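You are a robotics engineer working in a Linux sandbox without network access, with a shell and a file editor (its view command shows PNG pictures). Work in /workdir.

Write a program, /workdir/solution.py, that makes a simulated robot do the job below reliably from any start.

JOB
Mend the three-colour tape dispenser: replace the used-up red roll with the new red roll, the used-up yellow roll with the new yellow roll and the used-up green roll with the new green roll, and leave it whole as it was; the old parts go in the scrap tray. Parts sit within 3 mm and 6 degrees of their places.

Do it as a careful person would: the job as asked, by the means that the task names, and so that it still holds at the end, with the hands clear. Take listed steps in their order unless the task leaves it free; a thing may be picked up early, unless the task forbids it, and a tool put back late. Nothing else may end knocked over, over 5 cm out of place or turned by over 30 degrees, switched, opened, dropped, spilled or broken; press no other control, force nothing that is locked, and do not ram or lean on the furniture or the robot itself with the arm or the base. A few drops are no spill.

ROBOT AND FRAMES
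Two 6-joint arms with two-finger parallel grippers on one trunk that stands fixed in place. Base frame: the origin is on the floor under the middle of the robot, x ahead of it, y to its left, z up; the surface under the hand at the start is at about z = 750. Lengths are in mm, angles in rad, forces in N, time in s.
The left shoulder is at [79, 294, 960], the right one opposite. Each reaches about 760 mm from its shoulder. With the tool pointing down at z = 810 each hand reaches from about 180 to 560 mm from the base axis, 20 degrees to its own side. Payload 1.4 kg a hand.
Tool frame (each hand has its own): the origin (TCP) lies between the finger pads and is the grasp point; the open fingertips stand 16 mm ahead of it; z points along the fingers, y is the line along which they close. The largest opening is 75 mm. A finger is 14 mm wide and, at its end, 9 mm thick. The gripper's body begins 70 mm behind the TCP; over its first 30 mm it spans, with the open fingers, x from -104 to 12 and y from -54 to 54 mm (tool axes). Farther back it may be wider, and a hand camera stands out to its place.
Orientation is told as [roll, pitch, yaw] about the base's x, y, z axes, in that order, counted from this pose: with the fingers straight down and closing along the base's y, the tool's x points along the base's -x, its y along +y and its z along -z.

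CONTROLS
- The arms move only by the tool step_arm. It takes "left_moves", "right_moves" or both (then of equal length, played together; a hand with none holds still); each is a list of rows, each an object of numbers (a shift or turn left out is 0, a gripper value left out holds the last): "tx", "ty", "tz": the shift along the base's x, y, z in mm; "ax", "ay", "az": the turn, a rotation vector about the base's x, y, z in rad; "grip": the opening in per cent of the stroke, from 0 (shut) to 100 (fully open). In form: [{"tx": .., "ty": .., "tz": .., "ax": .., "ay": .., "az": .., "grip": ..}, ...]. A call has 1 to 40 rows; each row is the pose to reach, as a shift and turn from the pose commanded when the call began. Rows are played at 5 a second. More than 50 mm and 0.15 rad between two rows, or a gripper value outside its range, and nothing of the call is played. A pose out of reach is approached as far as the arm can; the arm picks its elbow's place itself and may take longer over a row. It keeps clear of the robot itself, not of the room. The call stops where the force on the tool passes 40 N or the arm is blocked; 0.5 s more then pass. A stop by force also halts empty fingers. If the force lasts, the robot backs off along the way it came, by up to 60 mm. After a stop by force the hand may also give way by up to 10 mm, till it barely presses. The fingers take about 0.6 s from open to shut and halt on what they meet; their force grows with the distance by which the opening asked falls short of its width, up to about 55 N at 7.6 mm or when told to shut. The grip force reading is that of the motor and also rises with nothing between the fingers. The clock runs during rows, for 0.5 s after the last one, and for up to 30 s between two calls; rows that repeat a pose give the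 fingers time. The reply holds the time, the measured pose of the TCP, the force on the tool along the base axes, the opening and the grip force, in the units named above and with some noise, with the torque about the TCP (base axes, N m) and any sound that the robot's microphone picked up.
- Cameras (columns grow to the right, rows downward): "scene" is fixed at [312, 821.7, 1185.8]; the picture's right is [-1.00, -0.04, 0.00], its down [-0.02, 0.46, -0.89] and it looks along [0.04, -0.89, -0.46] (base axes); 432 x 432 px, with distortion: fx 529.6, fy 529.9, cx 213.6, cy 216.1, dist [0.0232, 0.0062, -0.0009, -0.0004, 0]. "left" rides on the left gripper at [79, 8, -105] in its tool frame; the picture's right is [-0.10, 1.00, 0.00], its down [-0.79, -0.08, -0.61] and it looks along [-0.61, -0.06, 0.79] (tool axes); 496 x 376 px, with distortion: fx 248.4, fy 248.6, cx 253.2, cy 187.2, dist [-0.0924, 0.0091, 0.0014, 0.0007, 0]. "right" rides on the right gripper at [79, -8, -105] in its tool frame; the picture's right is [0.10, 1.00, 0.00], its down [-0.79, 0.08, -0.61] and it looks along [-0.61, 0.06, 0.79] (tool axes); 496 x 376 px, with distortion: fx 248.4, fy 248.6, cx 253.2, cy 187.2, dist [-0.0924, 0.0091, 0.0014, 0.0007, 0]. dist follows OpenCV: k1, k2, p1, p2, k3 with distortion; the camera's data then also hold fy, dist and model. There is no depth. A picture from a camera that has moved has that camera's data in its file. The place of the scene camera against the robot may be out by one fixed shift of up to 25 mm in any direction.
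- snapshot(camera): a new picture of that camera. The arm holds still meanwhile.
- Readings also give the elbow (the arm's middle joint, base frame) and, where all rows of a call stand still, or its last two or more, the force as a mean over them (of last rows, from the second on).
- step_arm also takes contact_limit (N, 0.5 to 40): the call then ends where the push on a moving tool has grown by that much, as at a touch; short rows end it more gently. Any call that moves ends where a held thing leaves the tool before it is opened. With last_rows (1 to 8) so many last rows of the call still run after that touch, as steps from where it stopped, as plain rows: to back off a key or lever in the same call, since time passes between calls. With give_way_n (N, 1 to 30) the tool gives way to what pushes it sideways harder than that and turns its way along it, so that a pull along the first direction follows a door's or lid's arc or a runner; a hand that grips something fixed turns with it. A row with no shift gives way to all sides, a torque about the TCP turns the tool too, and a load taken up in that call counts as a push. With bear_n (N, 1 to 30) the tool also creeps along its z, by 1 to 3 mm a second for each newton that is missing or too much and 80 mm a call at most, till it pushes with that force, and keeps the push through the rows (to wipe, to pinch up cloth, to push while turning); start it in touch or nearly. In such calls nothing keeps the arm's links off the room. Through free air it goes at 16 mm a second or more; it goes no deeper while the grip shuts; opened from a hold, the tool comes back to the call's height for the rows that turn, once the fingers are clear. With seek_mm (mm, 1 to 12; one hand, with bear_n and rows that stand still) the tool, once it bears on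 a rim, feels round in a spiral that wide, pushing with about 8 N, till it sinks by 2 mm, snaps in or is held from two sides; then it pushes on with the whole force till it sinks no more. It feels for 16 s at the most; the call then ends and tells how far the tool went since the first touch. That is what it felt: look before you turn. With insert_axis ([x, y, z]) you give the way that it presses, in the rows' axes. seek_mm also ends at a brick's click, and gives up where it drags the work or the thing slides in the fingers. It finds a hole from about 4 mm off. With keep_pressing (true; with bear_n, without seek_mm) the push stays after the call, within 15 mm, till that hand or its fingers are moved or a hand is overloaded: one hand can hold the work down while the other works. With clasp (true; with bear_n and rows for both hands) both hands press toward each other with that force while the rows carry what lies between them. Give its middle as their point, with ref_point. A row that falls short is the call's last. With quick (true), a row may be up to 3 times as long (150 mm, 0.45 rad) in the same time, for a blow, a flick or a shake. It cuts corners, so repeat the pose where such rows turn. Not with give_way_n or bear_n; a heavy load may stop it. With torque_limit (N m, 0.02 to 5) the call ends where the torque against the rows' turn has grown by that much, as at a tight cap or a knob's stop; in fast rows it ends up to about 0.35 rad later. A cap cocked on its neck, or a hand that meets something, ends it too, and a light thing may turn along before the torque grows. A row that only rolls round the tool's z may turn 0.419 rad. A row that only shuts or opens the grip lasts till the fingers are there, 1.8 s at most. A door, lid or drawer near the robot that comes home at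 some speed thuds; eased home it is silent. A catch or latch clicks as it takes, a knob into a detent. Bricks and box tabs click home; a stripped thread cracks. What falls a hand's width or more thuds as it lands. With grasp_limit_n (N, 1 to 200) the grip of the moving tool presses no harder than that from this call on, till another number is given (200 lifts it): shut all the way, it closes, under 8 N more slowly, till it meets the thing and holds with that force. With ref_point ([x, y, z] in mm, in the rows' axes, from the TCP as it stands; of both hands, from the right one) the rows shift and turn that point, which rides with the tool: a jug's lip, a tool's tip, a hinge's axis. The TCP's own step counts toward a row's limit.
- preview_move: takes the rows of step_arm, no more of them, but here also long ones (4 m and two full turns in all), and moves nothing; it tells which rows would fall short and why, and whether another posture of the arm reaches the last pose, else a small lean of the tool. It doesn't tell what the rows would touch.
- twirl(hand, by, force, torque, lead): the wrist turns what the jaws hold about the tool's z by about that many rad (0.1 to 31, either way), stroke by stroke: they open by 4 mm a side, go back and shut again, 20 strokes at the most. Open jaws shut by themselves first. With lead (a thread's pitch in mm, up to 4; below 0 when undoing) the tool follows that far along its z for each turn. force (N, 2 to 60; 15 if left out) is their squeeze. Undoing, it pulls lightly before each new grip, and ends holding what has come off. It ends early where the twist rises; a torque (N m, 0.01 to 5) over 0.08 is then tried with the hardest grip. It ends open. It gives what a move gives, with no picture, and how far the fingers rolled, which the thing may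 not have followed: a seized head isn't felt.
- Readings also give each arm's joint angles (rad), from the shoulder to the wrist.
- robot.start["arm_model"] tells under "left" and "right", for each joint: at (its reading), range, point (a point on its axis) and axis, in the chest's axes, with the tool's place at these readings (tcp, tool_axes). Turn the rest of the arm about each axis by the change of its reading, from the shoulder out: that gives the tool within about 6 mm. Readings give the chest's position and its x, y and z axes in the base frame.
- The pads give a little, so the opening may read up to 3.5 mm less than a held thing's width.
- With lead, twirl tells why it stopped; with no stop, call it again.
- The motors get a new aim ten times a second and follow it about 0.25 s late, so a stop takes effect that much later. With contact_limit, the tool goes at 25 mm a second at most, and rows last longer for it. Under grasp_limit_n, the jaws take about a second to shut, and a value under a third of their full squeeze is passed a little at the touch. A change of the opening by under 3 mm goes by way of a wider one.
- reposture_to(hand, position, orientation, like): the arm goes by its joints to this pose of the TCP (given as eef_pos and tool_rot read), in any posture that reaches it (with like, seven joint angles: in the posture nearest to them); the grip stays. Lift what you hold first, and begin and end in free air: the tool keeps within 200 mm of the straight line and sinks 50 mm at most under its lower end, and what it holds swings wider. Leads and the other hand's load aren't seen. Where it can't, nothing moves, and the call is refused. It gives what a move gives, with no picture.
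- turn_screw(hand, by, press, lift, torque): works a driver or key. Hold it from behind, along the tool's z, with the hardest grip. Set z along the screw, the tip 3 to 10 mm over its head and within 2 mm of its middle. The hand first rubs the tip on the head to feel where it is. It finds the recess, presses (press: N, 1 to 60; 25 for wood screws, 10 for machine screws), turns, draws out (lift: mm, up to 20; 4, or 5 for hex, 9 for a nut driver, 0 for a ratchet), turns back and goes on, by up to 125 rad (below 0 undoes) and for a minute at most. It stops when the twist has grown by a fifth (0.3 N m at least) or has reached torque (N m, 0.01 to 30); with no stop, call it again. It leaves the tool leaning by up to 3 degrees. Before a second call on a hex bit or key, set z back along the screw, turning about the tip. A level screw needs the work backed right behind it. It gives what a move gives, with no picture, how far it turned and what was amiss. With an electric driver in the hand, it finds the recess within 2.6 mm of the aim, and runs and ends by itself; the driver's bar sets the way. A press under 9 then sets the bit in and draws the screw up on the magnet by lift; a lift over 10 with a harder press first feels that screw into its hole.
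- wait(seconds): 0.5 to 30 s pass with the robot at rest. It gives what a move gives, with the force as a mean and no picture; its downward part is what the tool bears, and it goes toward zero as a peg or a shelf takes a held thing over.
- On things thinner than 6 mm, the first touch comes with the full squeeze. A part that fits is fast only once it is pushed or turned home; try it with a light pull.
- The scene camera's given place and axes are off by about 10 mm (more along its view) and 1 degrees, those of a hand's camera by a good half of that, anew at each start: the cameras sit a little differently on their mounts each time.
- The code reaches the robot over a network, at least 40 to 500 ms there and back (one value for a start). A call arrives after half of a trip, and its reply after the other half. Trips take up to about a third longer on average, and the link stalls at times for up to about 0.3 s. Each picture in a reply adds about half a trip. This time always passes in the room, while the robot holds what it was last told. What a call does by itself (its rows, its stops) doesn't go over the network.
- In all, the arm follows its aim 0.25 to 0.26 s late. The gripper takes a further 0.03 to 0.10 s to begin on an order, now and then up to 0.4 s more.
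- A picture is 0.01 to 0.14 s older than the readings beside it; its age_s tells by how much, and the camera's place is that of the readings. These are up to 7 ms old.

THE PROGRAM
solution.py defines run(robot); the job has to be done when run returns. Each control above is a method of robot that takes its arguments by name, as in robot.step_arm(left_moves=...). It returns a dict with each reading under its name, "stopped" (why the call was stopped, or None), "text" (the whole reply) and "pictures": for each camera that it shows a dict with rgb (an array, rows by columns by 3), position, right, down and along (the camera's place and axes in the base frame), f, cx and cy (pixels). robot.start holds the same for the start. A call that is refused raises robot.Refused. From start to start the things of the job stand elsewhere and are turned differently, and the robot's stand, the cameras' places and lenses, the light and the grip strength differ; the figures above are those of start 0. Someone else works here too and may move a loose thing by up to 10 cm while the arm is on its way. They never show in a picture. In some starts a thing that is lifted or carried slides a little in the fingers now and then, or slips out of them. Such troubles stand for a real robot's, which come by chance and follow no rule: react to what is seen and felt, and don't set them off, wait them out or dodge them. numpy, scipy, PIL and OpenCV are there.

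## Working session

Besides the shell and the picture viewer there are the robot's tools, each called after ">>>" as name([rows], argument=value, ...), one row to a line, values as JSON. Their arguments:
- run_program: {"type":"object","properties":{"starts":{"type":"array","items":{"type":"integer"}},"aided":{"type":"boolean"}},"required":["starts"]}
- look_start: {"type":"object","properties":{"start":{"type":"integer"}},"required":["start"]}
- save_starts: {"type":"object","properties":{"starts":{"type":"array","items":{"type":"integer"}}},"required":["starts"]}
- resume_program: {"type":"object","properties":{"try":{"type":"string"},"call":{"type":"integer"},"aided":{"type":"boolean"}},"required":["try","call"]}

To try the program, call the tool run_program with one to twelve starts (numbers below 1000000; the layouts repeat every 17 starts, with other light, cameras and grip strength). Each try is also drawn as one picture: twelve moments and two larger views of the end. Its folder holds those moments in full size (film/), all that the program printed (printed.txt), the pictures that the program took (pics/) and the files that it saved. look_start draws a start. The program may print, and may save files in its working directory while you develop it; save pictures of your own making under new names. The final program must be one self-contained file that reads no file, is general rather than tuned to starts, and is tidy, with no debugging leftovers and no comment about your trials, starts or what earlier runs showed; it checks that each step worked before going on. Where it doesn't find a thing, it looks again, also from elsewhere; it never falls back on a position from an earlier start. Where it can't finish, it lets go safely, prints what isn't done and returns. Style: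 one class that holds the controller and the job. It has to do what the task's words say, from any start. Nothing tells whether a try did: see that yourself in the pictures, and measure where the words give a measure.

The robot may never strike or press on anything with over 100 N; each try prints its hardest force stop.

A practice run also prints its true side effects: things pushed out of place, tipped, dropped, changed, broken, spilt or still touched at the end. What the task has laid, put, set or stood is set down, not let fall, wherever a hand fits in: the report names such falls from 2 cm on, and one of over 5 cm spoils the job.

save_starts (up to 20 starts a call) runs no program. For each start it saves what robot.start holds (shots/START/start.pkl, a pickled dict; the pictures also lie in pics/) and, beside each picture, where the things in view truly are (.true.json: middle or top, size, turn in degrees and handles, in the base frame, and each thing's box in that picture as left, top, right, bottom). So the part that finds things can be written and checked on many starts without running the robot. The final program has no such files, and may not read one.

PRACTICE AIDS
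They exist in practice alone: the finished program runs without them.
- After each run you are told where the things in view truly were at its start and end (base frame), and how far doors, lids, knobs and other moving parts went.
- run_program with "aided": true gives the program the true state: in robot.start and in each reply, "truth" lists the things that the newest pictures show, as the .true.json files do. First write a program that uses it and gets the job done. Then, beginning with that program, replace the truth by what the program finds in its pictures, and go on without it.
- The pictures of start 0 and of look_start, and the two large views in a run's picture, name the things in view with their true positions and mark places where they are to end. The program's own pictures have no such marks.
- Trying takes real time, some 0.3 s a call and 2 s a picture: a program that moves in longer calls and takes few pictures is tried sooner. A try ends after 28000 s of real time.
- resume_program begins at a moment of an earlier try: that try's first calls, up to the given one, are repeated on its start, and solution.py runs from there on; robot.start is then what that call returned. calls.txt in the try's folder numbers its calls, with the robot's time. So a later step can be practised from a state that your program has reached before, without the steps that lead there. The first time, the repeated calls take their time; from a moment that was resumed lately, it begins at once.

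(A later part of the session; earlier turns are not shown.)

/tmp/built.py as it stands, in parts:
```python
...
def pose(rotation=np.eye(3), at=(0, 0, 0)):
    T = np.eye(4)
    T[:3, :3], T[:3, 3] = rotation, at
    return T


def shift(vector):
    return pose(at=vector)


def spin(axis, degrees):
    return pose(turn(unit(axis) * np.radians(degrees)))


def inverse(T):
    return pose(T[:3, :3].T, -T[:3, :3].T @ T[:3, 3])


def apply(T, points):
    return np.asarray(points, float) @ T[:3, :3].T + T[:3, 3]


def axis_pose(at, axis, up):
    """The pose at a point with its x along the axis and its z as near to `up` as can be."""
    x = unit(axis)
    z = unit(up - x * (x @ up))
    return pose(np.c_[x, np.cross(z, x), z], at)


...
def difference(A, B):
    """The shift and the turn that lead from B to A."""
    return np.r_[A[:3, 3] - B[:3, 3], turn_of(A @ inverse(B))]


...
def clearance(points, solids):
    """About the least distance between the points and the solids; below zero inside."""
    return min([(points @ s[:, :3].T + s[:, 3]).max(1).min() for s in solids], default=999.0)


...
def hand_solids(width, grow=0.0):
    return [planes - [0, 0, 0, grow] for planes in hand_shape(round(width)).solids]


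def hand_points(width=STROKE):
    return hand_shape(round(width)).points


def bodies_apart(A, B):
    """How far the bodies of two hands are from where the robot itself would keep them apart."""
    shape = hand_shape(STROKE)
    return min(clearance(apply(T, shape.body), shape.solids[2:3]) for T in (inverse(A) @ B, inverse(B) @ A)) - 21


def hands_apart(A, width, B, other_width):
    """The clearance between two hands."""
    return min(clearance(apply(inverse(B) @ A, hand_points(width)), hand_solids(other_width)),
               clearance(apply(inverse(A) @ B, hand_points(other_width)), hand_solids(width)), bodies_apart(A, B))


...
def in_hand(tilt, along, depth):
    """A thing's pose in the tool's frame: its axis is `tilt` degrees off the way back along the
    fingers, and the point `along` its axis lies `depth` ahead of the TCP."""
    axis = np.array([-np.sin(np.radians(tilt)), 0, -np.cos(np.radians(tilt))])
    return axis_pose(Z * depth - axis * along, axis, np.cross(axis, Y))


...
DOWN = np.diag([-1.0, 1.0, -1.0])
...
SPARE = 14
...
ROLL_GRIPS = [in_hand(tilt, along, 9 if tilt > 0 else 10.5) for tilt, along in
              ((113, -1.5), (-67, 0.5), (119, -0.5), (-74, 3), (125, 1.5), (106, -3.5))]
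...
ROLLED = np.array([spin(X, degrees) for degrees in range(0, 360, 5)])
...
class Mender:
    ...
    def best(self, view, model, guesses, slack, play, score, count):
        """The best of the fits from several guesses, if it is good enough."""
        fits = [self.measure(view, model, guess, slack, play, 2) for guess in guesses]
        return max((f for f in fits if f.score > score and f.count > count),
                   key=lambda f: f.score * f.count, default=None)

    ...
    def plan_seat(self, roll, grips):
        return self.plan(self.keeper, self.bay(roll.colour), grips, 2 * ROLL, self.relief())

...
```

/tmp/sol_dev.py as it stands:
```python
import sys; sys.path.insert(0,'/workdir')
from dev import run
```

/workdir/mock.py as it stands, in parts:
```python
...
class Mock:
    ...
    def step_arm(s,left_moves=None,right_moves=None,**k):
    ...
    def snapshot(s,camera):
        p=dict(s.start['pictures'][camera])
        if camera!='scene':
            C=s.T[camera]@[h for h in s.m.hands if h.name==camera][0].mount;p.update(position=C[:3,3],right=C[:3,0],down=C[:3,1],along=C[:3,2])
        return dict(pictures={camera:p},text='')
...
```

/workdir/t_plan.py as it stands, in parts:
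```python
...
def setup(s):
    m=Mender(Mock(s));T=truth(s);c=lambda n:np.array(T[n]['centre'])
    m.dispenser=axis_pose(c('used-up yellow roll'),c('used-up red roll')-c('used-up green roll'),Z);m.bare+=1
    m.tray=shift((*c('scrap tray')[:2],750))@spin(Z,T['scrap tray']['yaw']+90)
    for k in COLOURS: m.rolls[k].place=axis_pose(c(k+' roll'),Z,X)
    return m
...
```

```bash
cd /workdir && cat src/c_models.py; cat dev.py
```

```text
# ------------------------------------------------------------------------ shapes of the things

def lines(items, step, trim=1.0):
    """Edges along straight lines, each given as start, end, inner side and change of colour."""
    rows = []
    for start, end, inward, change in items:
        start, span = np.array(start, float), np.subtract(end, start)
        count = max(1, round((norm(span) - 2 * trim) / step) + 1)
        for t in np.linspace(trim, norm(span) - trim, count + 2)[1:-1]:
            rows.append([start + unit(span) * t, unit(span), inward, change])
    return tuple(np.array(rows, float).reshape(-1, 4, 3).transpose(1, 0, 2))


def arc(eye, radius, place, inward, change, facing=(-1.0, 1.0)):
    """Edges on a circle round x where the mantle faces the eye so much; inward is (x, radial)."""
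    t = np.linspace(0, 2 * np.pi, int(3.2 * radius), endpoint=False)
    out = np.c_[np.zeros(len(t)), np.cos(t), np.sin(t)]
    toward = (unit(eye - out * radius - X * place) * out).sum(1)
    out = out[(toward > facing[0]) & (toward < facing[1])]
    return (out * radius + X * place, np.cross(X, out), out * inward[1] + X * inward[0],
            np.tile(change, (len(out), 1)))


def flanks(eye, radius, start, end, change):
    """The two straight edges in a cylinder's outline."""
    distance, items = np.hypot(eye[1], eye[2]), []
    for side in (-1, 1) if distance > radius + 1 else ():
        t = np.arctan2(eye[2], eye[1]) + side * np.arccos(radius / distance)
        out = np.array([0, np.cos(t), np.sin(t)])
        items.append((out * radius + X * start, out * radius + X * end, -out, change))
    return lines(items, 2.0, 0.0)


def rims(eye, radius, start, end, change):
    """The round edges in a cylinder's outline."""
    return [arc(eye, radius, place, (0, -1), change, (-1, -0.05)) if side * (eye[0] - place) > 0
            else arc(eye, radius, place, (-side, 0), change, (0.1, 1))
            for side, place in ((-1, start), (1, end))]


def joined(parts):
    return tuple(np.concatenate(arrays) for arrays in zip(*parts))


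def parts_of(radius, spindle):
    """A new roll, a used-up core or a bare spindle as cylinders: radius, start, end and material.
    `spindle` tells how far a spindle stands out of its home in a ring; it is None without one."""
    parts = {ROLL: [(ROLL, -HALF, HALF, "tape"), (CORE, -HALF - 0.1, HALF + 0.1, "card")],
             CORE: [(CORE, -HALF, HALF, "card"), (CORE + 0.1, -3.2, 3.2, "tape")], DRUM: []}[radius]
    if spindle is None:
        return parts + [(BORE, -HALF - 0.2, HALF + 0.2, "air")]
    return parts + [(r, start + spindle, end + spindle, "black")
                    for r, start, end in ((DRUM, -NOSE, HALF), (COLLAR, HALF, SPINDLE), (2.5, -PIN, PIN))]


def round_model(colour, radius, spindle):
    """The edges of what `parts_of` describes."""
    hue, parts = HUE[colour], parts_of(radius, spindle)
    solids = [cylinder(r, start, end, -0.7) for r, start, end, _ in parts[:1] + parts[1 + (radius > DRUM):]]

    def model(eye):
        face, outline, edges = np.sign(eye[0]) * HALF, hue if radius == ROLL else ANY, []
        if radius > DRUM:
            edges += rims(eye, radius, -HALF, HALF, outline)
            edges.append(flanks(eye, radius, -HALF, HALF, outline))
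        if radius == ROLL:
            edges.append(arc(eye, CORE, face, (0, 1), hue * 0.5 + DARK * 0.7))
        if radius == CORE:
            edges += [arc(eye, CORE, side * 3.2, (-side, 0), hue + DARK * 0.36, (0.12, 1)) for side in (-1, 1)]
        if spindle is None:
            edges.append(arc(eye, BORE, face, (0, 1), LIGHT))
        else:
            drum, collar = ((r - GLOSS, start, end, DARK) for r, start, end, _ in parts[-3:-1])
            edges += [rims(eye, *drum)[0], flanks(eye, *drum), flanks(eye, *collar), rims(eye, *collar)[1]]
        return joined(edges), solids
    return model


def dispenser_shape():
    half, base, slot = 7.35, -30.7, 3.7
    outer = 81 + half
    wall = [(-46.5, -8.8), (-25, 12), (-7.9, 12), (7.9, 12), (24, 12), (50, -0.3)]
    brow, foot = np.array([0, 84.8, -0.3]), np.array([0, 97.3, base])
    items, solids = [], []
    for x in (-81, -27, 27, 81):
        for side in (-1, 1):
            face = x + side * half
            items += [((face, *wall[k]), (face, *wall[k + 1]), -side * X, LIGHT if abs(face) < 85 else ANY)
                      for k in (0, 1, 3, 4)]
            items.append(((x - half, side * 7.9, 12), (x + half, side * 7.9, 12), side * Y, LIGHT))
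        for outline in ([(-46.5, base), *wall[:3], (-slot, 5.4), (-slot, base)],
                        [(slot, base), (slot, 5.4), *wall[3:], (50, base)],
                        [(-slot, base), (slot, base), (slot, -2.5), (-slot, -2.5)]):
            solids.append(solid([(x + side * half, *p) for p in outline for side in (-1, 1)], -0.4))
    front = [(50, base), wall[-1], brow[1:], foot[1:]]
    solids.append(solid([(side * outer, *p) for p in front for side in (-1, 1)], -0.4))
    for colour, x in BAY.items():
        items.append(((x - 27 + half, *wall[-1]), (x + 27 - half, *wall[-1]), Y, LIGHT))
        left, right, hue = X * (x - 13.9), X * (x + 13.9), HUE[colour]
        for a, b in ((np.array([0, 54, -0.3]), np.array([0, 72, -0.3])),
                     (brow + (foot - brow) * 0.22 + Y * 0.3, brow + (foot - brow) * 0.77 + Y * 0.3)):
            items += [(a + left, a + right, b - a, hue), (b + left, b + right, a - b, hue),
                      (a + left, b + left, X, hue), (a + right, b + right, -X, hue)]
    for side in (-1, 1):
        items.append(((side * outer, -46.5, base), foot + side * outer * X, Z, LIGHT))
        items.append(((side * outer, *wall[-1]), brow + side * outer * X, -side * X, ANY))
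    items.append((foot - outer * X, foot + outer * X, Z, LIGHT))
    return lines(items, 4.0, 0.0), solids + [box((-89.5, -54, -AXLE_HEIGHT), (89.5, 100, base - 1))]


DISPENSER_EDGES, DISPENSER_SOLIDS = dispenser_shape()
LABELS = [(0, 63, 0), (0, 91, -15)]
FINGER = [(6.5, 15, 2.7), (-6.4, 15, 2.7), (6.5, -12, 7.5), (-25.5, -12, 7.5), (6.5, -48, 22.4),
          (-38, -30, 10), (6.5, -62, 24), (-62, -48, 14), (-100, -62, 14)]


def finger_model(width):
    """The outline of both fingers as their own camera sees it; FINGER holds x, z and thickness."""
    items = []
    for side in (-1, 1):
        def at(x, z, thick):
            return np.array([x, side * (width / 2 + thick), z])
        tip, heel = at(6.5, 15, 0), at(-6.4, 15, 0)
        items += [(tip, at(*FINGER[0]), -Z, DARK), (at(*FINGER[0]), at(*FINGER[2]), -side * Y, DARK),
                  (at(*FINGER[2]), at(6.5, -43, 20.3), -side * Y, DARK), (tip, heel, side * Y, DARK),
                  (heel, at(-32, -21, 0), side * Y, DARK)]
    edges = joined([lines(items, 2.0, 0.5), lines(items[::5], 0.4, 0.6)])
    return lambda eye: (edges, [])


def hand_parts(width):
    """The corners of a hand's two fingers, body, wrist and camera, in the tool's frame."""
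    fingers = [np.array([(x, side * (width / 2 + k * thick), z) for x, z, thick in FINGER for k in (0, 1)])
               for side in (-1, 1)]
    corners = np.array([(x, y, z) for x in (-1, 1) for y in (-1, 1) for z in (-1, 1)])
    return fingers + [corners * half + middle for half, middle in (
        ((58, 56, 19), (-46, 0, -81)), ((34, 34, 55), (-45, 0, -155)), ((58, 19, 15), (46, 0, -116)))]


@lru_cache(None)
def hand_shape(width):
    """A hand's convex parts, and points along their edges that are densest at the fingertips."""
    parts, points = hand_parts(width), []
    for finger in parts[:2]:
        for a, b in ((0, 2), (0, 12), (1, 5), (2, 16), (3, 17), (5, 13), (3, 7), (7, 17)):
            points.append(finger[a] + np.outer(np.linspace(0, 1, 14 if a < 4 < b else 5) ** 2, finger[b] - finger[a]))
    points += [part.mean(0) + lattice((1, 0.5), (1, 1), (1, 1)) * np.ptp(part, axis=0) / 2 for part in parts[2:]]
    body = parts[2].mean(0) + lattice((1, 0.2), (1, 0.2), (1, 1)) * np.ptp(parts[2], axis=0) / 2
    return Record(solids=[solid(part) for part in parts], points=np.concatenate(points), body=body)


def hand_solids(width, grow=0.0):
    return [planes - [0, 0, 0, grow] for planes in hand_shape(round(width)).solids]


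def hand_points(width=STROKE):
    return hand_shape(round(width)).points


def bodies_apart(A, B):
    """How far the bodies of two hands are from where the robot itself would keep them apart."""
    shape = hand_shape(STROKE)
    return min(clearance(apply(T, shape.body), shape.solids[2:3]) for T in (inverse(A) @ B, inverse(B) @ A)) - 21


def hands_apart(A, width, B, other_width):
    """The clearance between two hands."""
    return min(clearance(apply(inverse(B) @ A, hand_points(width)), hand_solids(other_width)),
               clearance(apply(inverse(A) @ B, hand_points(other_width)), hand_solids(width)), bodies_apart(A, B))


def nominal_camera(hand):
    right, along = unit([-0.0975 * SIDE[hand], 0.9952, 0]), np.array([-0.6091, -0.0596 * SIDE[hand], 0.7908])
    along = unit(along - right * (along @ right))
    return pose(np.c_[right, np.cross(along, right), along], (79.2, 7.7 * SIDE[hand], -104.3))


def in_hand(tilt, along, depth):
    """A thing's pose in the tool's frame: its axis is `tilt` degrees off the way back along the
    fingers, and the point `along` its axis lies `depth` ahead of the TCP."""
    axis = np.array([-np.sin(np.radians(tilt)), 0, -np.cos(np.radians(tilt))])
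    return axis_pose(Z * depth - axis * along, axis, np.cross(axis, Y))


TRUNK = [box((-150, -445, 780), (160, 445, 852)), box((0, 250, 850), (110, 350, 1050)),
         box((0, -350, 850), (110, -250, 1050))]


def in_side_walls(points, *places):
    """Which points are so far aside of the desk's middle and of these places that a wall may stand there."""
    ys = [place[1, 3] for place in places]
    low, high = min([-300] + ys) - 85, max([300] + ys) + 85
    return (points[:, 0] > 280) & (points[:, 2] < TABLE + 215) & ((points[:, 1] < low) | (points[:, 1] > high))


def make_thing(name, colour, radius, force, spindle):
    """`fast` tells whether a spindle has snapped into it, `shifted` whether it has been set down elsewhere,
    `hint` where to look if its place is lost; `sought` and `missed` count such searches, and the vain ones."""
    return Record(name=name, colour=colour, radius=radius, force=force, spindle=spindle, fast=spindle is not None,
                  place=None, shifted=False, hint=np.array([350, -250, TABLE]), sought=0, missed=0, done=False)


def model_of(thing):
    return round_model(thing.colour, thing.radius, thing.spindle)


def solids_of(thing):
    return [cylinder(r, start, end, 1) for r, start, end, _ in parts_of(thing.radius, thing.spindle)]


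def resting_height(parts, axis):
    """How far a round thing's middle is above its lowest point."""
    return max(r * np.hypot(*axis[:2]) - min(start * axis[2], end * axis[2]) for r, start, end, _ in parts)


def girth(thing, grip):
    """The width of a thing where the pads meet it."""
    return 2 * (COLLAR if apply(inverse(grip), 10 * Z)[0] > HALF else thing.radius)


def from_side(grip):
    return abs(grip[2, 0]) < 0.68


def from_nose(grip):
    return grip[2, 0] >= 0.68
# development wrapper: logs, overlays and truth comparison around the real program
import glob,os,pickle,time,traceback,sys
SRC=''.join(open(f).read() for f in sorted(glob.glob('/workdir/src/[a-z]_*.py')))
open('/tmp/built.py','w').write(SRC)
exec(compile(SRC,'/tmp/built.py','exec'))
np.set_printoptions(precision=1,suppress=True,linewidth=200)
BUDGET=900;MAXREC=12;DROPS=None
if os.path.exists('/workdir/drops.py'): exec(open('/workdir/drops.py').read())
G=Record(rec=0,log=None,n=0,t=0,truth={},view=None,fits=[],calls=[],step='')
def say(*a):
    if G.log: print(f'[{G.n} t{G.t:.0f}]',*a,file=G.log,flush=True)
def draw(v,fits,s=2):
    im=cv2.resize((np.clip(v.image/200,0,1)**.75*255).astype(np.uint8),None,fx=s,fy=s,interpolation=cv2.INTER_CUBIC)
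    for f in fits:
        if not hasattr(f,'pixels'): continue
        for q,g in zip(f.pixels,f.good):
            cv2.circle(im,tuple(((q+.5)*s*16-8).astype(int).tolist()),12,(0,255,255) if g else (255,0,255),-1,cv2.LINE_AA,4)
    return im
VIEWS=[]
_fit=fit
def fit(view,model,guess,slack,play,keep=3):
    f=_fit(view,model,guess,slack,play,keep)
    if not hasattr(view,'fits'): view.fits=[];VIEWS.append(view)
    view.fits.append(f);f.guess=guess
    return f
def flush(keep=0):
    while len(VIEWS)>keep:
        v=VIEWS.pop(0)
        if hasattr(v,'n'): cv2.imwrite(f'dbg/{v.n:03d}_{v.hand.name[0]}.jpg',draw(v,[f for f in v.fits if f.score>.35] or v.fits)[...,::-1],[1,88]);save(G.m,v)
class Spy:
    def __init__(s,r): s.r=r;s.start=r.start;s.Refused=r.Refused;s.keep(r.start)
    def keep(s,res):
        for t in res.get('truth',[]):
            if 'centre' in t and t['name']!='ribbed spindle': G.truth[t['name']]=t
        sp=[t for t in res.get('truth',[]) if t['name']=='ribbed spindle']
        if 'truth' in res: G.spindles=sp;G.fresh=res['truth']
        G.t=res.get('t',G.t)
    def __getattr__(s,k):
        def call(**kw):
            if G.n>=BUDGET: raise KeyboardInterrupt('budget')
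            res=getattr(s.r,k)(**kw);G.n+=1;s.keep(res)
            odd=[l[:200] for l in res['text'].split('\n') if any(w in l for w in('reach','heard','short','left the','slip','meet'))]
            if odd or res.get('stopped'): say('!!',k,res.get('stopped'),odd)
            G.calls.append((k,kw,{a:b for a,b in res.items() if a!='pictures'}))
            return res
        return call
def tru(name):
    t=G.truth.get(name);return None if t is None else np.array(t['centre'])
def desc(T): return f'{T[:3,3]} ax{np.round(T[:3,0]*100).astype(int)}'
class Dev(Mender):
    def view_from(s,hand,picture):
        v=super().view_from(hand,picture);v.n=G.n;v.picture=picture;v.truth=getattr(G,'fresh',None);return v
    def learn(s,view,found):
        b=s.belief.copy();seen=view.camera@found.T
        stands=pose(turn(Z*b[38]),(*b[36:38],795))
        super().learn(view,found)
        say(f'  learn {view.hand.name} v{view.n} {found.score:.2f}/{found.count} miss',seen[:3,3]-stands[:3,3],np.degrees(turn_of(seen@inverse(stands))),'REJECTED' if (b==s.belief).all() else '')
    def look(s,hand):
        before=hand.holds if hand.held else None
        v=super().look(hand)
        if hand.held:
            f=G.state;raw=hand.camera@f.T
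            say(f'  held {hand.held.name} {f.score:.2f}/{f.count}',desc(raw),'was',desc(before),'w',hand.width,'sp',hand.held.spindle)
        v.step=G.step;v.held=hand.held and hand.held.name;v.holds=getattr(hand,'holds',None)
        return v
    def measure(s,view,model,guess,slack,play,keep=3):
        f=super().measure(view,model,guess,slack,play,keep)
        if sys._getframe(1).f_code.co_name not in('<listcomp>','best'): say(f'  measure v{getattr(view,"n","")} {f.score:.2f}/{f.count}',desc(f.place),'off',f.place[:3,3]-guess[:3,3],f'{angle(f.place[:3,0],guess[:3,0]):.1f}deg')
        return f
    def settle(s,hand,T,*a,**k):
        n=G.n;ok=super().settle(hand,T,*a,**k);now=s.tool(hand)
        say(f'  settle {hand.name} {G.n-n} calls err',now[:3,3]-T[:3,3],f'{np.degrees(apart(now,T)[1]):.1f}deg',ok);return ok
    def shut(s,hand,force,width):
        ok=super().shut(hand,force,width);say(f'  shut {hand.name} for {width} w',hand.width,ok,'other moved',s.tool(hand.other)[:3,3]-getattr(s,'p0',s.tool(hand.other)[:3,3]) if G.step in('meet',) else '');return ok
    def meeting(s,holder,grips,width):
        p=super().meeting(holder,grips,width)
        say('  meeting',p and (desc(p.place),f'room {hands_apart(inverse(holder.holds),holder.width,p.T,width):.1f} body {bodies_apart(inverse(holder.holds),p.T):.1f} grip',desc(inverse(p.T)),'q',solve(holder.arm,p.place@inverse(holder.holds)),solve(holder.other.arm,p.place@p.T)));return p
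    def approach(s,hand,T,gaps,way=Z):
        s.p0=s.tool(hand.other)[:3,3]
        super().approach(hand,T,gaps,way)
        if gaps: say(f'  approach {hand.name} to {gaps[-1]} err',s.tool(hand)[:3,3]-T[:3,3]-way*gaps[-1],'q3 %.2f'%hand.q[2])
    def spot(s,view,thing,near,*a):
        f=super().spot(view,thing,near,*a)
        if not a:
            b=f or max(s.fits,key=lambda f:f.score*f.count*f.paint**4,default=None)
            say(f'  spot v{view.n} {thing.name}','FOUND' if f else 'none',b and f'{desc(b.place)} sp {b.spindle} {b.score:.2f}/{b.count} paint {b.paint:.2f}')
            if not hasattr(view,'fits'): view.fits=[];VIEWS.append(view)
            if b and hasattr(b,'pixels'): b.guess=b.T;view.fits.append(b)
        return f
    def with_spindle(s,view,thing,found):
        f=G.state=super().with_spindle(view,thing,found)
        if f is not found or f.paint<.8: say(f'  state v{view.n} {thing.name} {thing.spindle}->{f.spindle} {f.score:.2f}/{f.count} paint {f.paint:.2f} (was {found.score:.2f} {found.paint:.2f})')
        return f
    def send(s,hand,path,opening=None,**o):
        t=hand.held
        if DROPS and t and opening is None and len(path)>3 and t.colour not in G.dropped:
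            kind=('spindle' if t.radius==DRUM else ('core' if t.spindle is None else 'old') if t.radius==CORE else None if t.spindle is None else 'fast' if t.fast else 'loose')
            who=[sys._getframe(k).f_code.co_name for k in(1,2,3)]
            lift=who[1:]==['withdraw','pick'];carry=who[0]=='travel'
            if kind==G.want[t.colour] and(carry and G.rng.random()<.8 or lift and G.rng.random()<.25):
                G.dropped.add(t.colour);k=len(path)-1 if lift else int(G.rng.integers(1,min(len(path),18)))
                rows=[dict(zip(("tx","ty","tz","ax","ay","az"),difference(T,hand.read).tolist())) for T in path[:k+2]]
                rows[k]['grip']=float(min(100,100*(hand.width+8)/STROKE));rows.append({**rows[-1],'grip':0.})
                r=s.robot.step_arm(**{hand.name+'_moves':rows});s.read(r);hand.lead=np.zeros(6)
                say('DROP',t.name,kind,'lift' if lift else f'row {k}/{len(path)}',s.tool(hand)[:3,3]);raise Trouble('forced drop')
        return super().send(hand,path,opening,**o)
    def recover(s):
        G.rec+=1
        if not isinstance(sys.exc_info()[1],(Trouble,type(None))): say('Error',traceback.format_exc()[-700:])
        if G.rec>MAXREC: say('RECOVER',sys.exc_info()[1]);raise KeyboardInterrupt('too many recoveries')
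        say('RECOVER',sys.exc_info()[1]);say('  truth',[(t['name'],t['centre'],t.get('tilt')) for t in getattr(G,'fresh',[]) if any(k in t['name'] for k in('red','yellow','green','ribbed')) and 'centre' in t and abs(t['centre'][2]-795)>1]);super().recover();say('  holds',[(h.held and h.held.name,h.width) for h in s.hands])
def save(s,v):
    hand=v.hand
    pickle.dump(dict(picture=v.picture,hand=hand.name,q=v.q,width=v.width,other=v.other,camera=v.camera,mount=hand.camera,solids=v.solids,truth=v.truth,step=getattr(v,'step',''),
        held=getattr(v,'held',None),holds=getattr(v,'holds',None),fits=[(f.T,f.guess,f.score,f.count) for f in getattr(v,'fits',[])],dispenser=s.dispenser),open(f'dbg/{v.n:03d}_{hand.name[0]}.pkl','wb'))
def traced(name):
    base=getattr(Mender,name)
    def f(s,*a,**k):
        G.step=name;say('==',name,*[getattr(x,'name',x) for x in a if isinstance(x,str) or hasattr(x,'name')])
        try: r=base(s,*a,**k)
        except Trouble as e: raise
        if name=='share_work': say('  keeper',s.keeper.name)
        if name=='survey':
            for h in s.hands:
                say('cam',h.name,h.camera[:3,3],'terms',np.degrees(s.belief[h.terms]).round(2).tolist())
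            say('dispenser',desc(s.dispenser),tru('used-up yellow roll'),'tray',s.tray is not None and desc(s.tray),tru('scrap tray'))
            for c in COLOURS: say(c,s.rolls[c].place is not None and s.rolls[c].place[:3,3],tru(c+' roll'))
            cv2.imwrite('dbg/bare.png',np.uint8(255-s.relief()[::-1,::-1]*3))
        flush(2);return r
    setattr(Dev,name,f)
for name in STEPS if 'STEPS' in globals() else 'survey hand_over meet scrap draw_spindle thread seat push_home inspect search pick put_down set_aside find_tray share_work'.split():
    if hasattr(Mender,name): traced(name)
def run(robot):
    os.makedirs('dbg',exist_ok=True);G.log=open('log.txt','w');t0=time.process_time()
    m=Dev(Spy(robot));G.m=m
    if DROPS:
        G.rng=np.random.default_rng(int(np.asarray(robot.start['pictures']['scene']['rgb'],int).sum())+SALT);G.dropped=set()
        G.want={c:G.rng.choice(list(DROPS),p=np.array(list(DROPS.values()))/sum(DROPS.values())) for c in COLOURS};say('want',G.want)
    try: m.mend()
    except Trouble as e: say('END',e)
    except KeyboardInterrupt as e: say('ABORT',e)
    except Exception: say(traceback.format_exc()[-900:])
    say('DONE' if all(t.done for t in m.things[:6]) else 'UNFINISHED');flush();pickle.dump(G.calls,open('calls.pkl','wb'));say('cpu',time.process_time()-t0)
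```

```bash
cd /workdir && cat > t_ho3.py <<'E'
from dev import *
for holds in ([-1.9,0,11.1,22],[-.8,0,9.8,23],[-3.5,0,10.3,21],[-1.5,0,10.6,22],[1,0,9.5,26],[0,0,12,15]):
    ax=np.array([-holds[3]/100,0,-np.sqrt(1-(holds[3]/100)**2)])
    H=axis_pose(holds[:3],ax,np.cross(ax,Y));own=inverse(H)
    for gi in (0,1,3):
        grip=ROLL_GRIPS[gi];best=None
        for k,T in enumerate(ROLLED@inverse(grip)):
            if abs(T[:3,1]@own[:3,1])<.5:
                room=min(hands_apart(own,53,T,54+s) for s in(0,SPARE))
                m=min(room,bodies_apart(own,T)-3,6)
                kind=np.cross(T[:3,1],own[:3,1])[0]>0
                if kind and(best is None or m>best[0]): best=(m,room,k,T)
        m,room,k,T=best
        f=lambda T:min(clearance(apply(inverse(T)@own,hand_points(53)),hand_solids(54)),clearance(apply(inverse(own)@T,hand_points(54)),hand_solids(53)))
        g=np.array([(f(T@shift(e))-f(T@shift(-e)))/2 for e in np.eye(3)*1.0])
        ga=(f(shift(X)@T)-f(shift(-X)@T))/2
        P=apply(inverse(T)@own,hand_points(53));d=np.min([(P@s[:,:3].T+s[:,3]).max(1) for s in hand_solids(54)],0);i=d.argmin()
        Q=apply(inverse(own)@T,hand_points(54));e=np.min([(Q@s[:,:3].T+s[:,3]).max(1) for s in hand_solids(53)],0);j=e.argmin()
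        print(holds,gi,f'room {room:.1f} shut {f(T):.1f} y.y {T[:3,1]@own[:3,1]:.2f} grad',g,f'{ga:.1f}','giver pt',hand_points(53)[i],f'{d[i]:.1f}','taker pt',hand_points(54)[j],f'{e[j]:.1f}')
E
python3 t_ho3.py; ./V 31 full 134:400 402 405 454 457 516
```

```text
[-1.9, 0, 11.1, 22] 0 room 3.1 shut 3.1 y.y -0.26 grad [-0.1 -0.2 -1. ] -0.3 giver pt [-41.8  33.5 -14.2] 3.4 taker pt [-41.8 -27.  -14.2] 3.1
[-1.9, 0, 11.1, 22] 1 room 2.9 shut 2.9 y.y 0.34 grad [-0.  -1.   0.1] -0.0 giver pt [  6.5 -34.  -12. ] 2.9 taker pt [  6.5 -27.  -21.9] 3.0
[-1.9, 0, 11.1, 22] 3 room 6.1 shut 6.1 y.y 0.17 grad [-0.5  0.2  0. ] -0.5 giver pt [-33.5 -26.5  -7.3] 6.1 taker pt [  6.5 -27.  -30.6] 6.6
[-0.8, 0, 9.8, 23] 0 room 2.7 shut 2.7 y.y -0.34 grad [ 0.3 -0.9  0.2] -0.2 giver pt [  6.5  35.  -15.1] 3.0 taker pt [-33.5 -27.   -7.3] 2.7
[-0.8, 0, 9.8, 23] 1 room 3.0 shut 3.0 y.y 0.34 grad [-0.4 -0.6 -0.1] -0.3 giver pt [  6.5 -35.  -15.1] 3.0 taker pt [  6.5 -27.  -30.6] 3.6
[-0.8, 0, 9.8, 23] 3 room 4.9 shut 4.9 y.y 0.26 grad [-0.5 -0.3 -0.7] -0.3 giver pt [  6.5 -35.  -15.1] 5.5 taker pt [  6.5 -27.  -30.6] 4.9
[-3.5, 0, 10.3, 21] 0 room 3.1 shut 3.1 y.y -0.17 grad [ 0.6  0.2 -0.6] -0.7 giver pt [-41.8  33.5 -14.2] 3.1 taker pt [-41.8  27.  -14.2] 3.1
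[-3.5, 0, 10.3, 21] 1 room 1.7 shut 1.7 y.y 0.34 grad [-0.1 -0.9  0.3] -0.2 giver pt [  6.5 -34.  -12. ] 1.8 taker pt [  6.5 -27.  -21.9] 1.7
[-3.5, 0, 10.3, 21] 3 room 5.3 shut 5.3 y.y 0.17 grad [-0.2 -0.5  0.2] -0.2 giver pt [  6.5 -35.  -15.1] 6.0 taker pt [  6.5 -27.  -30.6] 5.3
[-1.5, 0, 10.6, 22] 0 room 2.9 shut 2.9 y.y -0.26 grad [-0.  -0.  -0.8] -0.3 giver pt [-41.8  33.5 -14.2] 2.9 taker pt [-41.8 -27.  -14.2] 3.0
[-1.5, 0, 10.6, 22] 1 room 3.4 shut 3.4 y.y 0.34 grad [-0.5 -0.5  0. ] -0.4 giver pt [  6.5 -34.  -12. ] 3.4 taker pt [  6.5 -27.  -21.9] 3.4
[-1.5, 0, 10.6, 22] 3 room 5.7 shut 5.7 y.y 0.17 grad [-0.5  0.5  0. ] -0.5 giver pt [-33.5 -26.5  -7.3] 5.7 taker pt [  6.5 -27.  -30.6] 7.0
[1, 0, 9.5, 26] 0 room 3.7 shut 3.7 y.y -0.34 grad [ 0.3 -0.7 -0.2] -0.3 giver pt [  6.5  35.  -15.1] 4.0 taker pt [-33.5 -27.   -7.3] 3.7
[1, 0, 9.5, 26] 1 room 3.4 shut 3.4 y.y 0.34 grad [-0.6 -0.3 -0.7] -0.3 giver pt [  6.5 -35.  -15.1] 4.0 taker pt [  6.5 -27.  -30.6] 3.4
[1, 0, 9.5, 26] 3 room 4.9 shut 4.9 y.y 0.26 grad [-0.3 -0.6 -0.1] -0.3 giver pt [-33.5 -26.5  -7.3] 5.9 taker pt [  6.5 -27.  -30.6] 4.9
[0, 0, 12, 15] 0 room 1.6 shut 1.6 y.y -0.26 grad [ 0.5  0.4 -0.6] -0.7 giver pt [-41.8  33.5 -14.2] 1.7 taker pt [-41.8  27.  -14.2] 1.6
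[0, 0, 12, 15] 1 room 4.4 shut 4.4 y.y 0.34 grad [-0.6 -0.3 -0.7] -0.3 giver pt [-41.8 -33.5 -14.2] 5.3 taker pt [  6.5 -27.  -30.6] 4.4
[0, 0, 12, 15] 3 room 5.9 shut 5.9 y.y 0.34 grad [-0.  -0.8  0.2] -0.1 giver pt [  6.5 -34.  -12. ] 5.9 taker pt [  6.5 -27.  -21.9] 5.9
```

View /workdir/v/m.jpg

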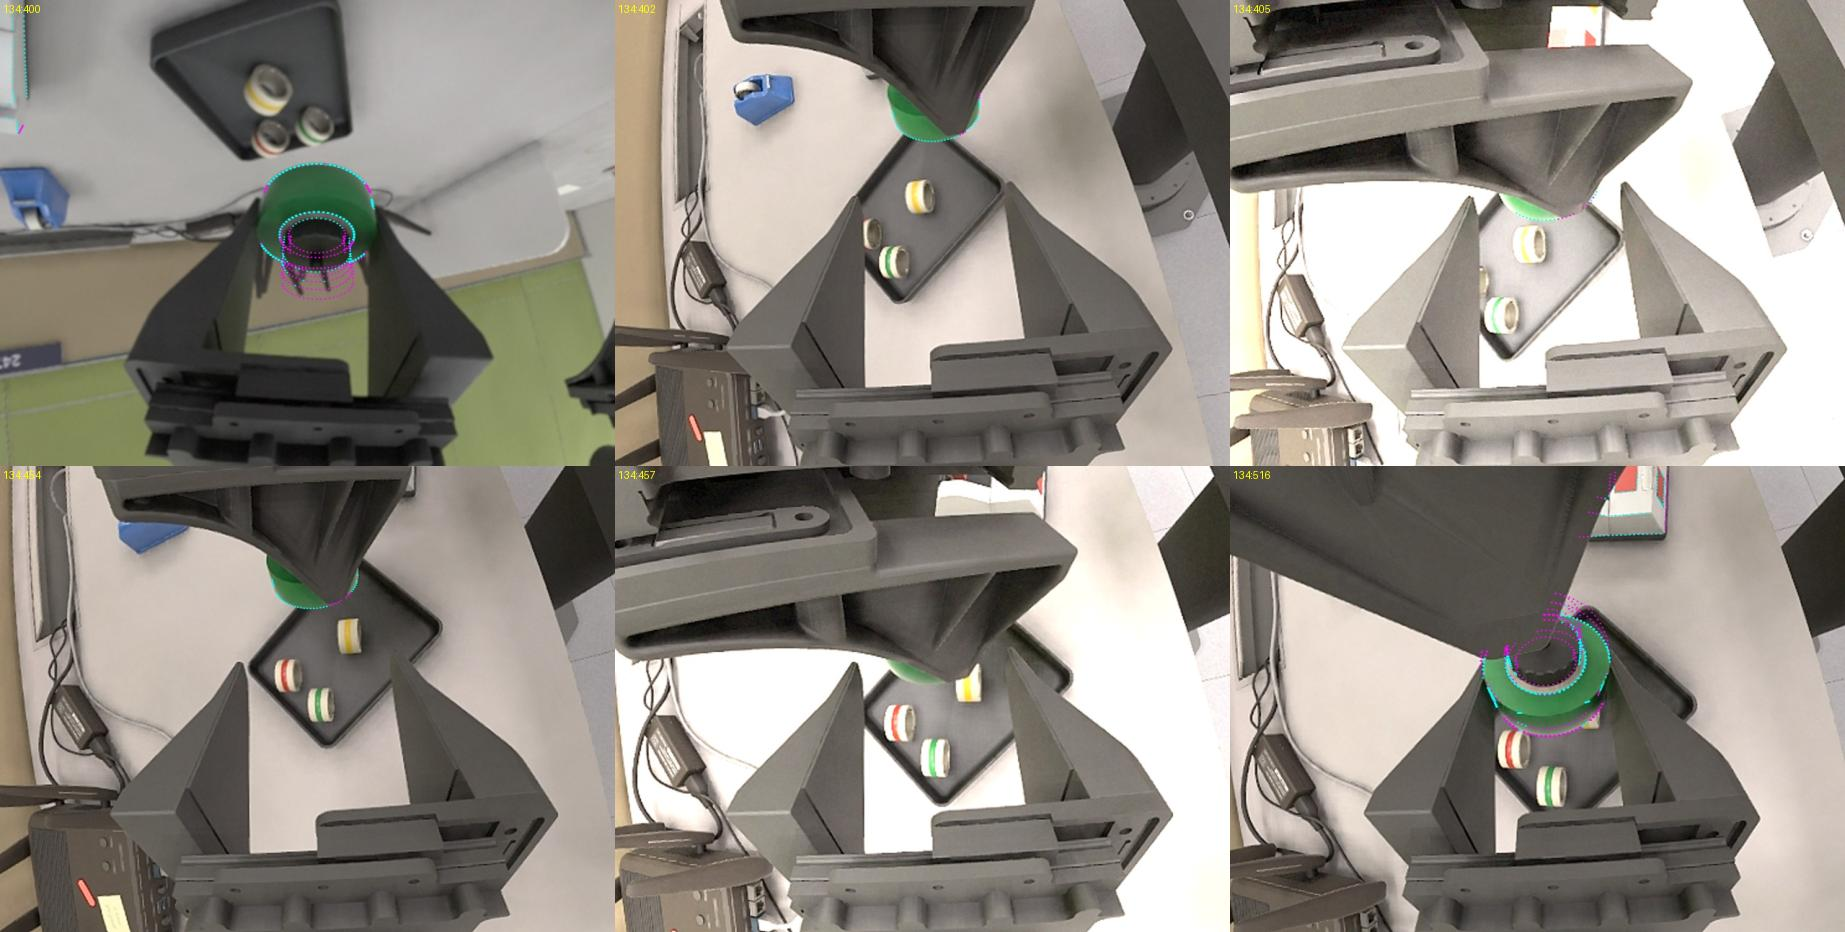

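```bash
cd /workdir && ls runs/031_start134 && sed -n '408,411p' runs/031_start134/calls.txt | cut -c1-200 && cat > solution.py <<'E'
import sys; sys.path.insert(0,'/workdir')
from dev import *
def run(robot):
    def T(r,h): return pose(Rotation.from_euler("xyz", r[h+"_tool_rot"]).as_matrix() @ DOWN, r[h+"_eef_pos"])
    r=robot.start;T0=T(r,'left');R=T(r,'right')
    ax=R[:3,:3]@np.array([-.22,0,-.975]);c=apply(R,(-1.9,0,11.1))
    def go(G):
        nonlocal r
        for _ in range(2):
            r=robot.step_arm(left_moves=[dict(zip(("tx","ty","tz","ax","ay","az"),difference(G,T(r,'left')).tolist()))])
    def rot(d): return shift(c)@spin(ax,d)@shift(-c)@T0
    for k,(name,G) in enumerate([('none',T0),('back3',T0@shift(-3*Z)),('nose3',shift(-3*ax)@T0),('rot+5',rot(5)),('rot-5',rot(-5)),('y+2',T0@shift(2*Y)),('y-2',T0@shift(-2*Y)),('none',T0)]):
        if k: go(G)
        r=robot.step_arm(left_moves=[dict(grip=0.)],grasp_limit_n=18)
        print(name,r['left_gripper_width'],r['right_gripper_width'],(inverse(T0)@T(r,'left'))[:3,3],T(r,'right')[:3,3]-R[:3,3])
        if k==0:
            for h in('left','right'): cv2.imwrite(h+'.png',cv2.resize(np.asarray(robot.snapshot(camera=h)['pictures'][h]['rgb'])[...,::-1],None,fx=2,fy=2,interpolation=cv2.INTER_CUBIC))
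        r=robot.step_arm(left_moves=[dict(grip=88.)])
E
```

```text
calls.pkl
calls.txt
dbg
film
film.png
log.txt
pics
printed.txt
solution.py
408 709.1 s step_arm
409 710.0 s step_arm
410 715.8 s step_arm
411 716.9 s step_arm
```

>>> resume_program(try="031_start134", call=409)

```text
start 134: the program crashed; ended at 772 s after 17 calls; force stops 0; side effects: none; picture: runs/032_start134/film.png
truly, at the start (base frame, mm): three-colour tape dispenser middle [338.0, -117.0, 778.0], turned -108.0 degrees; ribbed spindle middle [377.0, -73.0, 795.0], turned -113.0 degrees; ribbed spindle middle [360.0, -124.0, 795.0], turned -113.0 degrees; ribbed spindle middle [343.0, -176.0, 795.0], turned -113.0 degrees; red roll middle [450.0, -461.0, 759.0], turned -106.0 degrees; yellow roll middle [380.0, -316.0, 763.0], turned -169.0 degrees; green roll middle [504.0, -245.0, 759.0], turned 160.0 degrees; used-up red roll middle [377.0, -73.0, 795.0], turned 72.0 degrees; used-up yellow roll middle [360.0, -124.0, 795.0], turned 72.0 degrees; used-up green roll middle [343.0, -176.0, 795.0], turned 72.0 degrees; scrap top [413.0, 132.0, 754.0], turned -58.0 degrees; supply tray middle [395.0, -340.0, 756.0], turned -90.0 degrees; scrap tray middle [413.0, 132.0, 762.0], turned -58.0 degrees; clear tape roll middle [601.0, -272.0, 756.0], turned -90.0 degrees; empty tape core middle [622.0, -117.0, 787.0], turned 100.0 degrees; tape spindle middle [622.0, -113.0, 787.0], turned 90.0 degrees
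truly, at the end (base frame, mm): three-colour tape dispenser middle [338.0, -117.0, 778.0], turned -108.0 degrees; ribbed spindle middle [436.0, -166.0, 773.0], turned 124.0 degrees; ribbed spindle middle [459.0, -132.0, 764.0], turned -143.0 degrees; ribbed spindle middle [545.0, -166.0, 764.0], turned 113.0 degrees; red roll middle [435.0, -166.0, 774.0], turned 125.0 degrees; yellow roll middle [380.0, -316.0, 763.0], turned -169.0 degrees; green roll middle [566.0, -227.0, 759.0], turned 153.0 degrees; used-up red roll middle [470.0, 135.0, 771.0], turned 77.0 degrees; used-up yellow roll middle [397.0, 120.0, 771.0], turned -103.0 degrees; used-up green roll middle [442.0, 181.0, 771.0], turned -102.0 degrees; scrap top [413.0, 132.0, 754.0], turned -58.0 degrees; scrap tray middle [413.0, 132.0, 762.0], turned -58.0 degrees; front right aerial middle [670.0, 253.0, 820.0], turned to -16.2 degrees (shut 0.0, open -75.0); tape dispenser middle [612.0, -113.0, 776.0], turned -90.0 degrees; tape spindle middle [622.0, -113.0, 787.0], turned 90.0 degrees; empty tape core middle [622.0, -117.0, 787.0], turned 100.0 degrees
truly, parts that move: front right aerial turns from 0 (shut) to -75 (open) degrees: -16.2 at the start, -16.2 to -16.2 on the way, -16.2 at the end; right aerial turns from 0 (shut) to -75 (open) degrees: -5.1 at the start, -5.1 to -5.1 on the way, -5.1 at the end
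none 21.5 0.1 [-4.5  0.4  2. ] [-0.1  0.4  0.9]
back3 41.6 0.1 [ 1.3 -4.2 -4. ] [-3.5  1.3  0.2]
nose3 21.5 0.1 [-4.4  2.   2.1] [-1.3  0.5  0.8]
rot+5 39.9 0.1 [-0.  -2.  -0.1] [-4.9  0.5 -0.5]
Traceback (most recent call last):
  File "solution.py", line 13, in run
    if k: go(G)
          ~~^^^
  File "solution.py", line 10, in go
    r=robot.step_arm(left_moves=[dict(zip(("tx","ty","tz","ax","ay","az"),difference(G,T(r,'left')).tolist()))])
Refused: row 1 steps farther than a row can; nothing moved
```

```bash
cd /workdir && cp /tmp/sol_dev.py solution.py; cat mock.py | head -40; cat t_plan.py | head -30; cat sub.py
```

```text
# kinematic stand-in: no physics, pictures are those of the start
import dev,pickle,sys,os
from dev import *
class Mock:
    class Refused(Exception): pass
    def __init__(s,n):
        s.start=pickle.load(open(f'/workdir/shots/{n}/start.pkl','rb'));s.now={k:v for k,v in s.start.items() if k!='pictures'};s.m=Mender(s)
        s.T={h.name:h.read for h in s.m.hands};s.q={h.name:h.q for h in s.m.hands};s.rows=0
    def step_arm(s,left_moves=None,right_moves=None,**k):
        for h,rows in zip(s.m.hands,(left_moves,right_moves)):
            if not rows: continue
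            T0=P=s.T[h.name];assert len(rows)<=40
            for r in rows:
                T=pose(turn([r['ax'],r['ay'],r['az']])@T0[:3,:3],T0[:3,3]+[r['tx'],r['ty'],r['tz']]);d,a=apart(T,P);assert d<50 and a<.15,(d,a);P=T
                s.q[h.name]=solve(h.arm,T);m=margin(h.arm,s.q[h.name]);s.rows+=1
                if m<0: print('short',h.name,m,T[:3,3])
                if 'grip' in r: s.now[h.name+'_gripper_width']=r['grip']*.75
            s.T[h.name]=T;q=np.zeros(7);q[h.arm.used]=s.q[h.name]
            s.now.update({h.name+'_eef_pos':T[:3,3],h.name+'_tool_rot':Rotation.from_matrix(T[:3,:3]@DOWN).as_euler('xyz'),h.name+'_joint angles':q})
        return dict(s.now,stopped=None,text='')
    def snapshot(s,camera):
        p=dict(s.start['pictures'][camera])
        if camera!='scene':
            C=s.T[camera]@[h for h in s.m.hands if h.name==camera][0].mount;p.update(position=C[:3,3],right=C[:3,0],down=C[:3,1],along=C[:3,2])
        return dict(pictures={camera:p},text='')
if __name__=='__main__':
    os.makedirs('/tmp/mock',exist_ok=True);os.chdir('/tmp/mock');run(Mock(sys.argv[1]));print(open('log.txt').read()[-2500:])
from mock import *
import json,sys
def truth(s):
    T={}
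    for f in glob.glob(f'/workdir/shots/{s}/pics/*.true.json'):
        for t in json.load(open(f))['things']: T[t['name']]=t
    return T
def setup(s):
    m=Mender(Mock(s));T=truth(s);c=lambda n:np.array(T[n]['centre'])
    m.dispenser=axis_pose(c('used-up yellow roll'),c('used-up red roll')-c('used-up green roll'),Z);m.bare+=1
    m.tray=shift((*c('scrap tray')[:2],750))@spin(Z,T['scrap tray']['yaw']+90)
    for k in COLOURS: m.rolls[k].place=axis_pose(c(k+' roll'),Z,X)
    return m
def tilt(g): return round(np.degrees(np.arctan2(-g[0,0],-g[2,0])))
def d(p,h): return f'{tilt(p.grip):4}/{np.degrees(np.arcsin(p.T[2,1])):3.0f} r{min(p.room,9):.0f} e{solve(h.arm,p.T)[2]:.1f}' if p else '      ------    '
if __name__=='__main__':
  for s in range(17):
    m=setup(s);t=time.time();o=f'{s:2}'
    for k in COLOURS:
        p=m.plan_pick(m.left,m.cores[k],CORE_GRIPS);m.bays[k]=None;o+=' |'+d(p,m.left)+d(m.plan_seat(m.rolls[k],ROLL_GRIPS),m.left)[:11]
        q=m.plan_thread(m.rolls[k],COLLAR_GRIPS);r=m.plan_pick(m.right,m.rolls[k],TOP_GRIPS);o+=d(q,m.right)[:4]+d(q,m.right)[-5:]+d(r,m.right)[:4]
        m.left.held,m.left.holds=m.cores[k],p.grip;sp=m.scrap_spot(m.left);m.cores[k].place=m.tray@sp;o+=f' t{sp[0,3]:3.0f},{sp[1,3]:3.0f}'
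    print(o,f'{time.time()-t:.0f}s')
def sub(p,a,b):
    p=p if p[0]=='/' else '/workdir/'+p;s=open(p).read();assert a in s,(p,a);open(p,'w').write(s.replace(a,b,1))
def between(p,a,b,new):
    p=p if p[0]=='/' else '/workdir/'+p;s=open(p).read();i=s.index(a);j=s.index(b,i) if b else len(s);open(p,'w').write(s[:i]+new+s[j:])
```

```bash
cd /workdir && cat > t_seatg.py <<'E'
from t_plan import *
G_=[in_hand(t,a,d) for t,a,d in((-67,.5,10.5),(-70,1.5,10.5),(-70,.5,10.5),(-74,3,10.5),(-74,1.5,10.5),(-74,3,12))]
for s in (15,8,9,11,14,16,1):
    m=setup(s);o=f'{s:2}'
    for k in COLOURS:
        m.bays[k]=None;o+=' |'
        for g in G_+ROLL_GRIPS[:1]:
            p=m.plan_seat(m.rolls[k],[g]);o+=f' {p.cost:3.0f}/{p.room:.1f}' if p else '   -    '
        m.bays[k]=m.rolls[k]
    print(o)
E
python3 t_seatg.py; grep -h "meeting (" runs/03[01]_*/log.txt | grep -oE "room [-0-9.]+ body [-0-9.]+ grip', '\[[^]]*\] ax\[ *[-0-9]+ +0 +[-0-9]+" | awk '{k=$(NF-2)" "$NF; gsub(/ax\[/,"",k); n[k]++; r[k]+=$2; b[k]+=$4; if(m[k]==""||$2<m[k])m[k]=$2} END{for(k in n) print k,n[k],r[k]/n[k],m[k],b[k]/n[k]}'
```

```text
15 |  16/6.6  15/5.9  15/5.9  21/5.5  26/4.9  22/6.2   -     |  33/6.6  35/4.9  44/5.9  40/5.5  65/4.0  40/5.5   -     |  61/4.6  57/4.9  82/3.9  93/5.5  98/3.8  66/5.2   -    
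 8 |  12/6.6  12/5.9  12/5.9  12/5.5  15/4.9  12/6.2   -     |  11/6.6  11/5.9  11/5.9  10/5.5  14/4.9  10/6.2   -     |   9/6.6   9/5.9   9/5.9  15/5.5  20/4.9  15/6.2   -    
 9 |  17/6.6  17/5.9  17/5.9  17/5.5  20/4.9  17/6.2   -     |  15/6.6  15/5.9  15/5.9  15/5.5  18/4.9  15/6.2   -     |  14/6.6  14/5.9  14/5.9  24/5.5  28/4.9  24/6.2   -    
11 |  17/6.6  17/5.9  17/5.9  17/5.5  20/4.9  17/6.2   -     |  15/6.6  15/5.9  15/5.9  19/5.5  23/4.9  19/6.2   -     |  31/6.6  34/4.9  42/5.9  40/5.5  65/4.0  40/5.5   -    
14 |   6/6.6   6/5.9   6/5.9   6/5.5   9/4.9   6/6.2   -     |  13/6.6  28/5.9  30/5.9  53/5.5  82/4.0  53/5.9   -     | 137/3.6 229/0.9 262/-0.1   -       -       -       -    
16 |  19/6.6  19/5.9  19/5.9  19/5.5  22/4.9  19/6.2   -     |  17/6.6  17/5.9  17/5.9  16/5.5  20/4.9  16/6.2   -     |  15/6.6  15/5.9  15/5.9  15/5.5  18/4.9  15/6.2   -    
 1 |   8/6.6   8/5.9   8/5.9   8/5.5  12/4.9   8/6.2   -     |   7/6.6   7/5.9   7/5.9   7/5.5  11/4.9   7/6.2   -     |  21/6.6  36/5.9  38/5.9  57/5.5  84/4.0  56/5.5   -    
92 -39 10 3.3 1.6 5
96 -28 50 5.07 3.9 8.246
-92 39 3 3.6 3.3 8.9
-82 57 3 5.53333 4.9 25.3
-16 -99 2 5.15 4.5 18.85
-87 48 11 5.05455 4.3 18.4455
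-29 -96 114 7.08772 1.2 15.5842
-41 -91 30 4.82333 2.1 7.87
```

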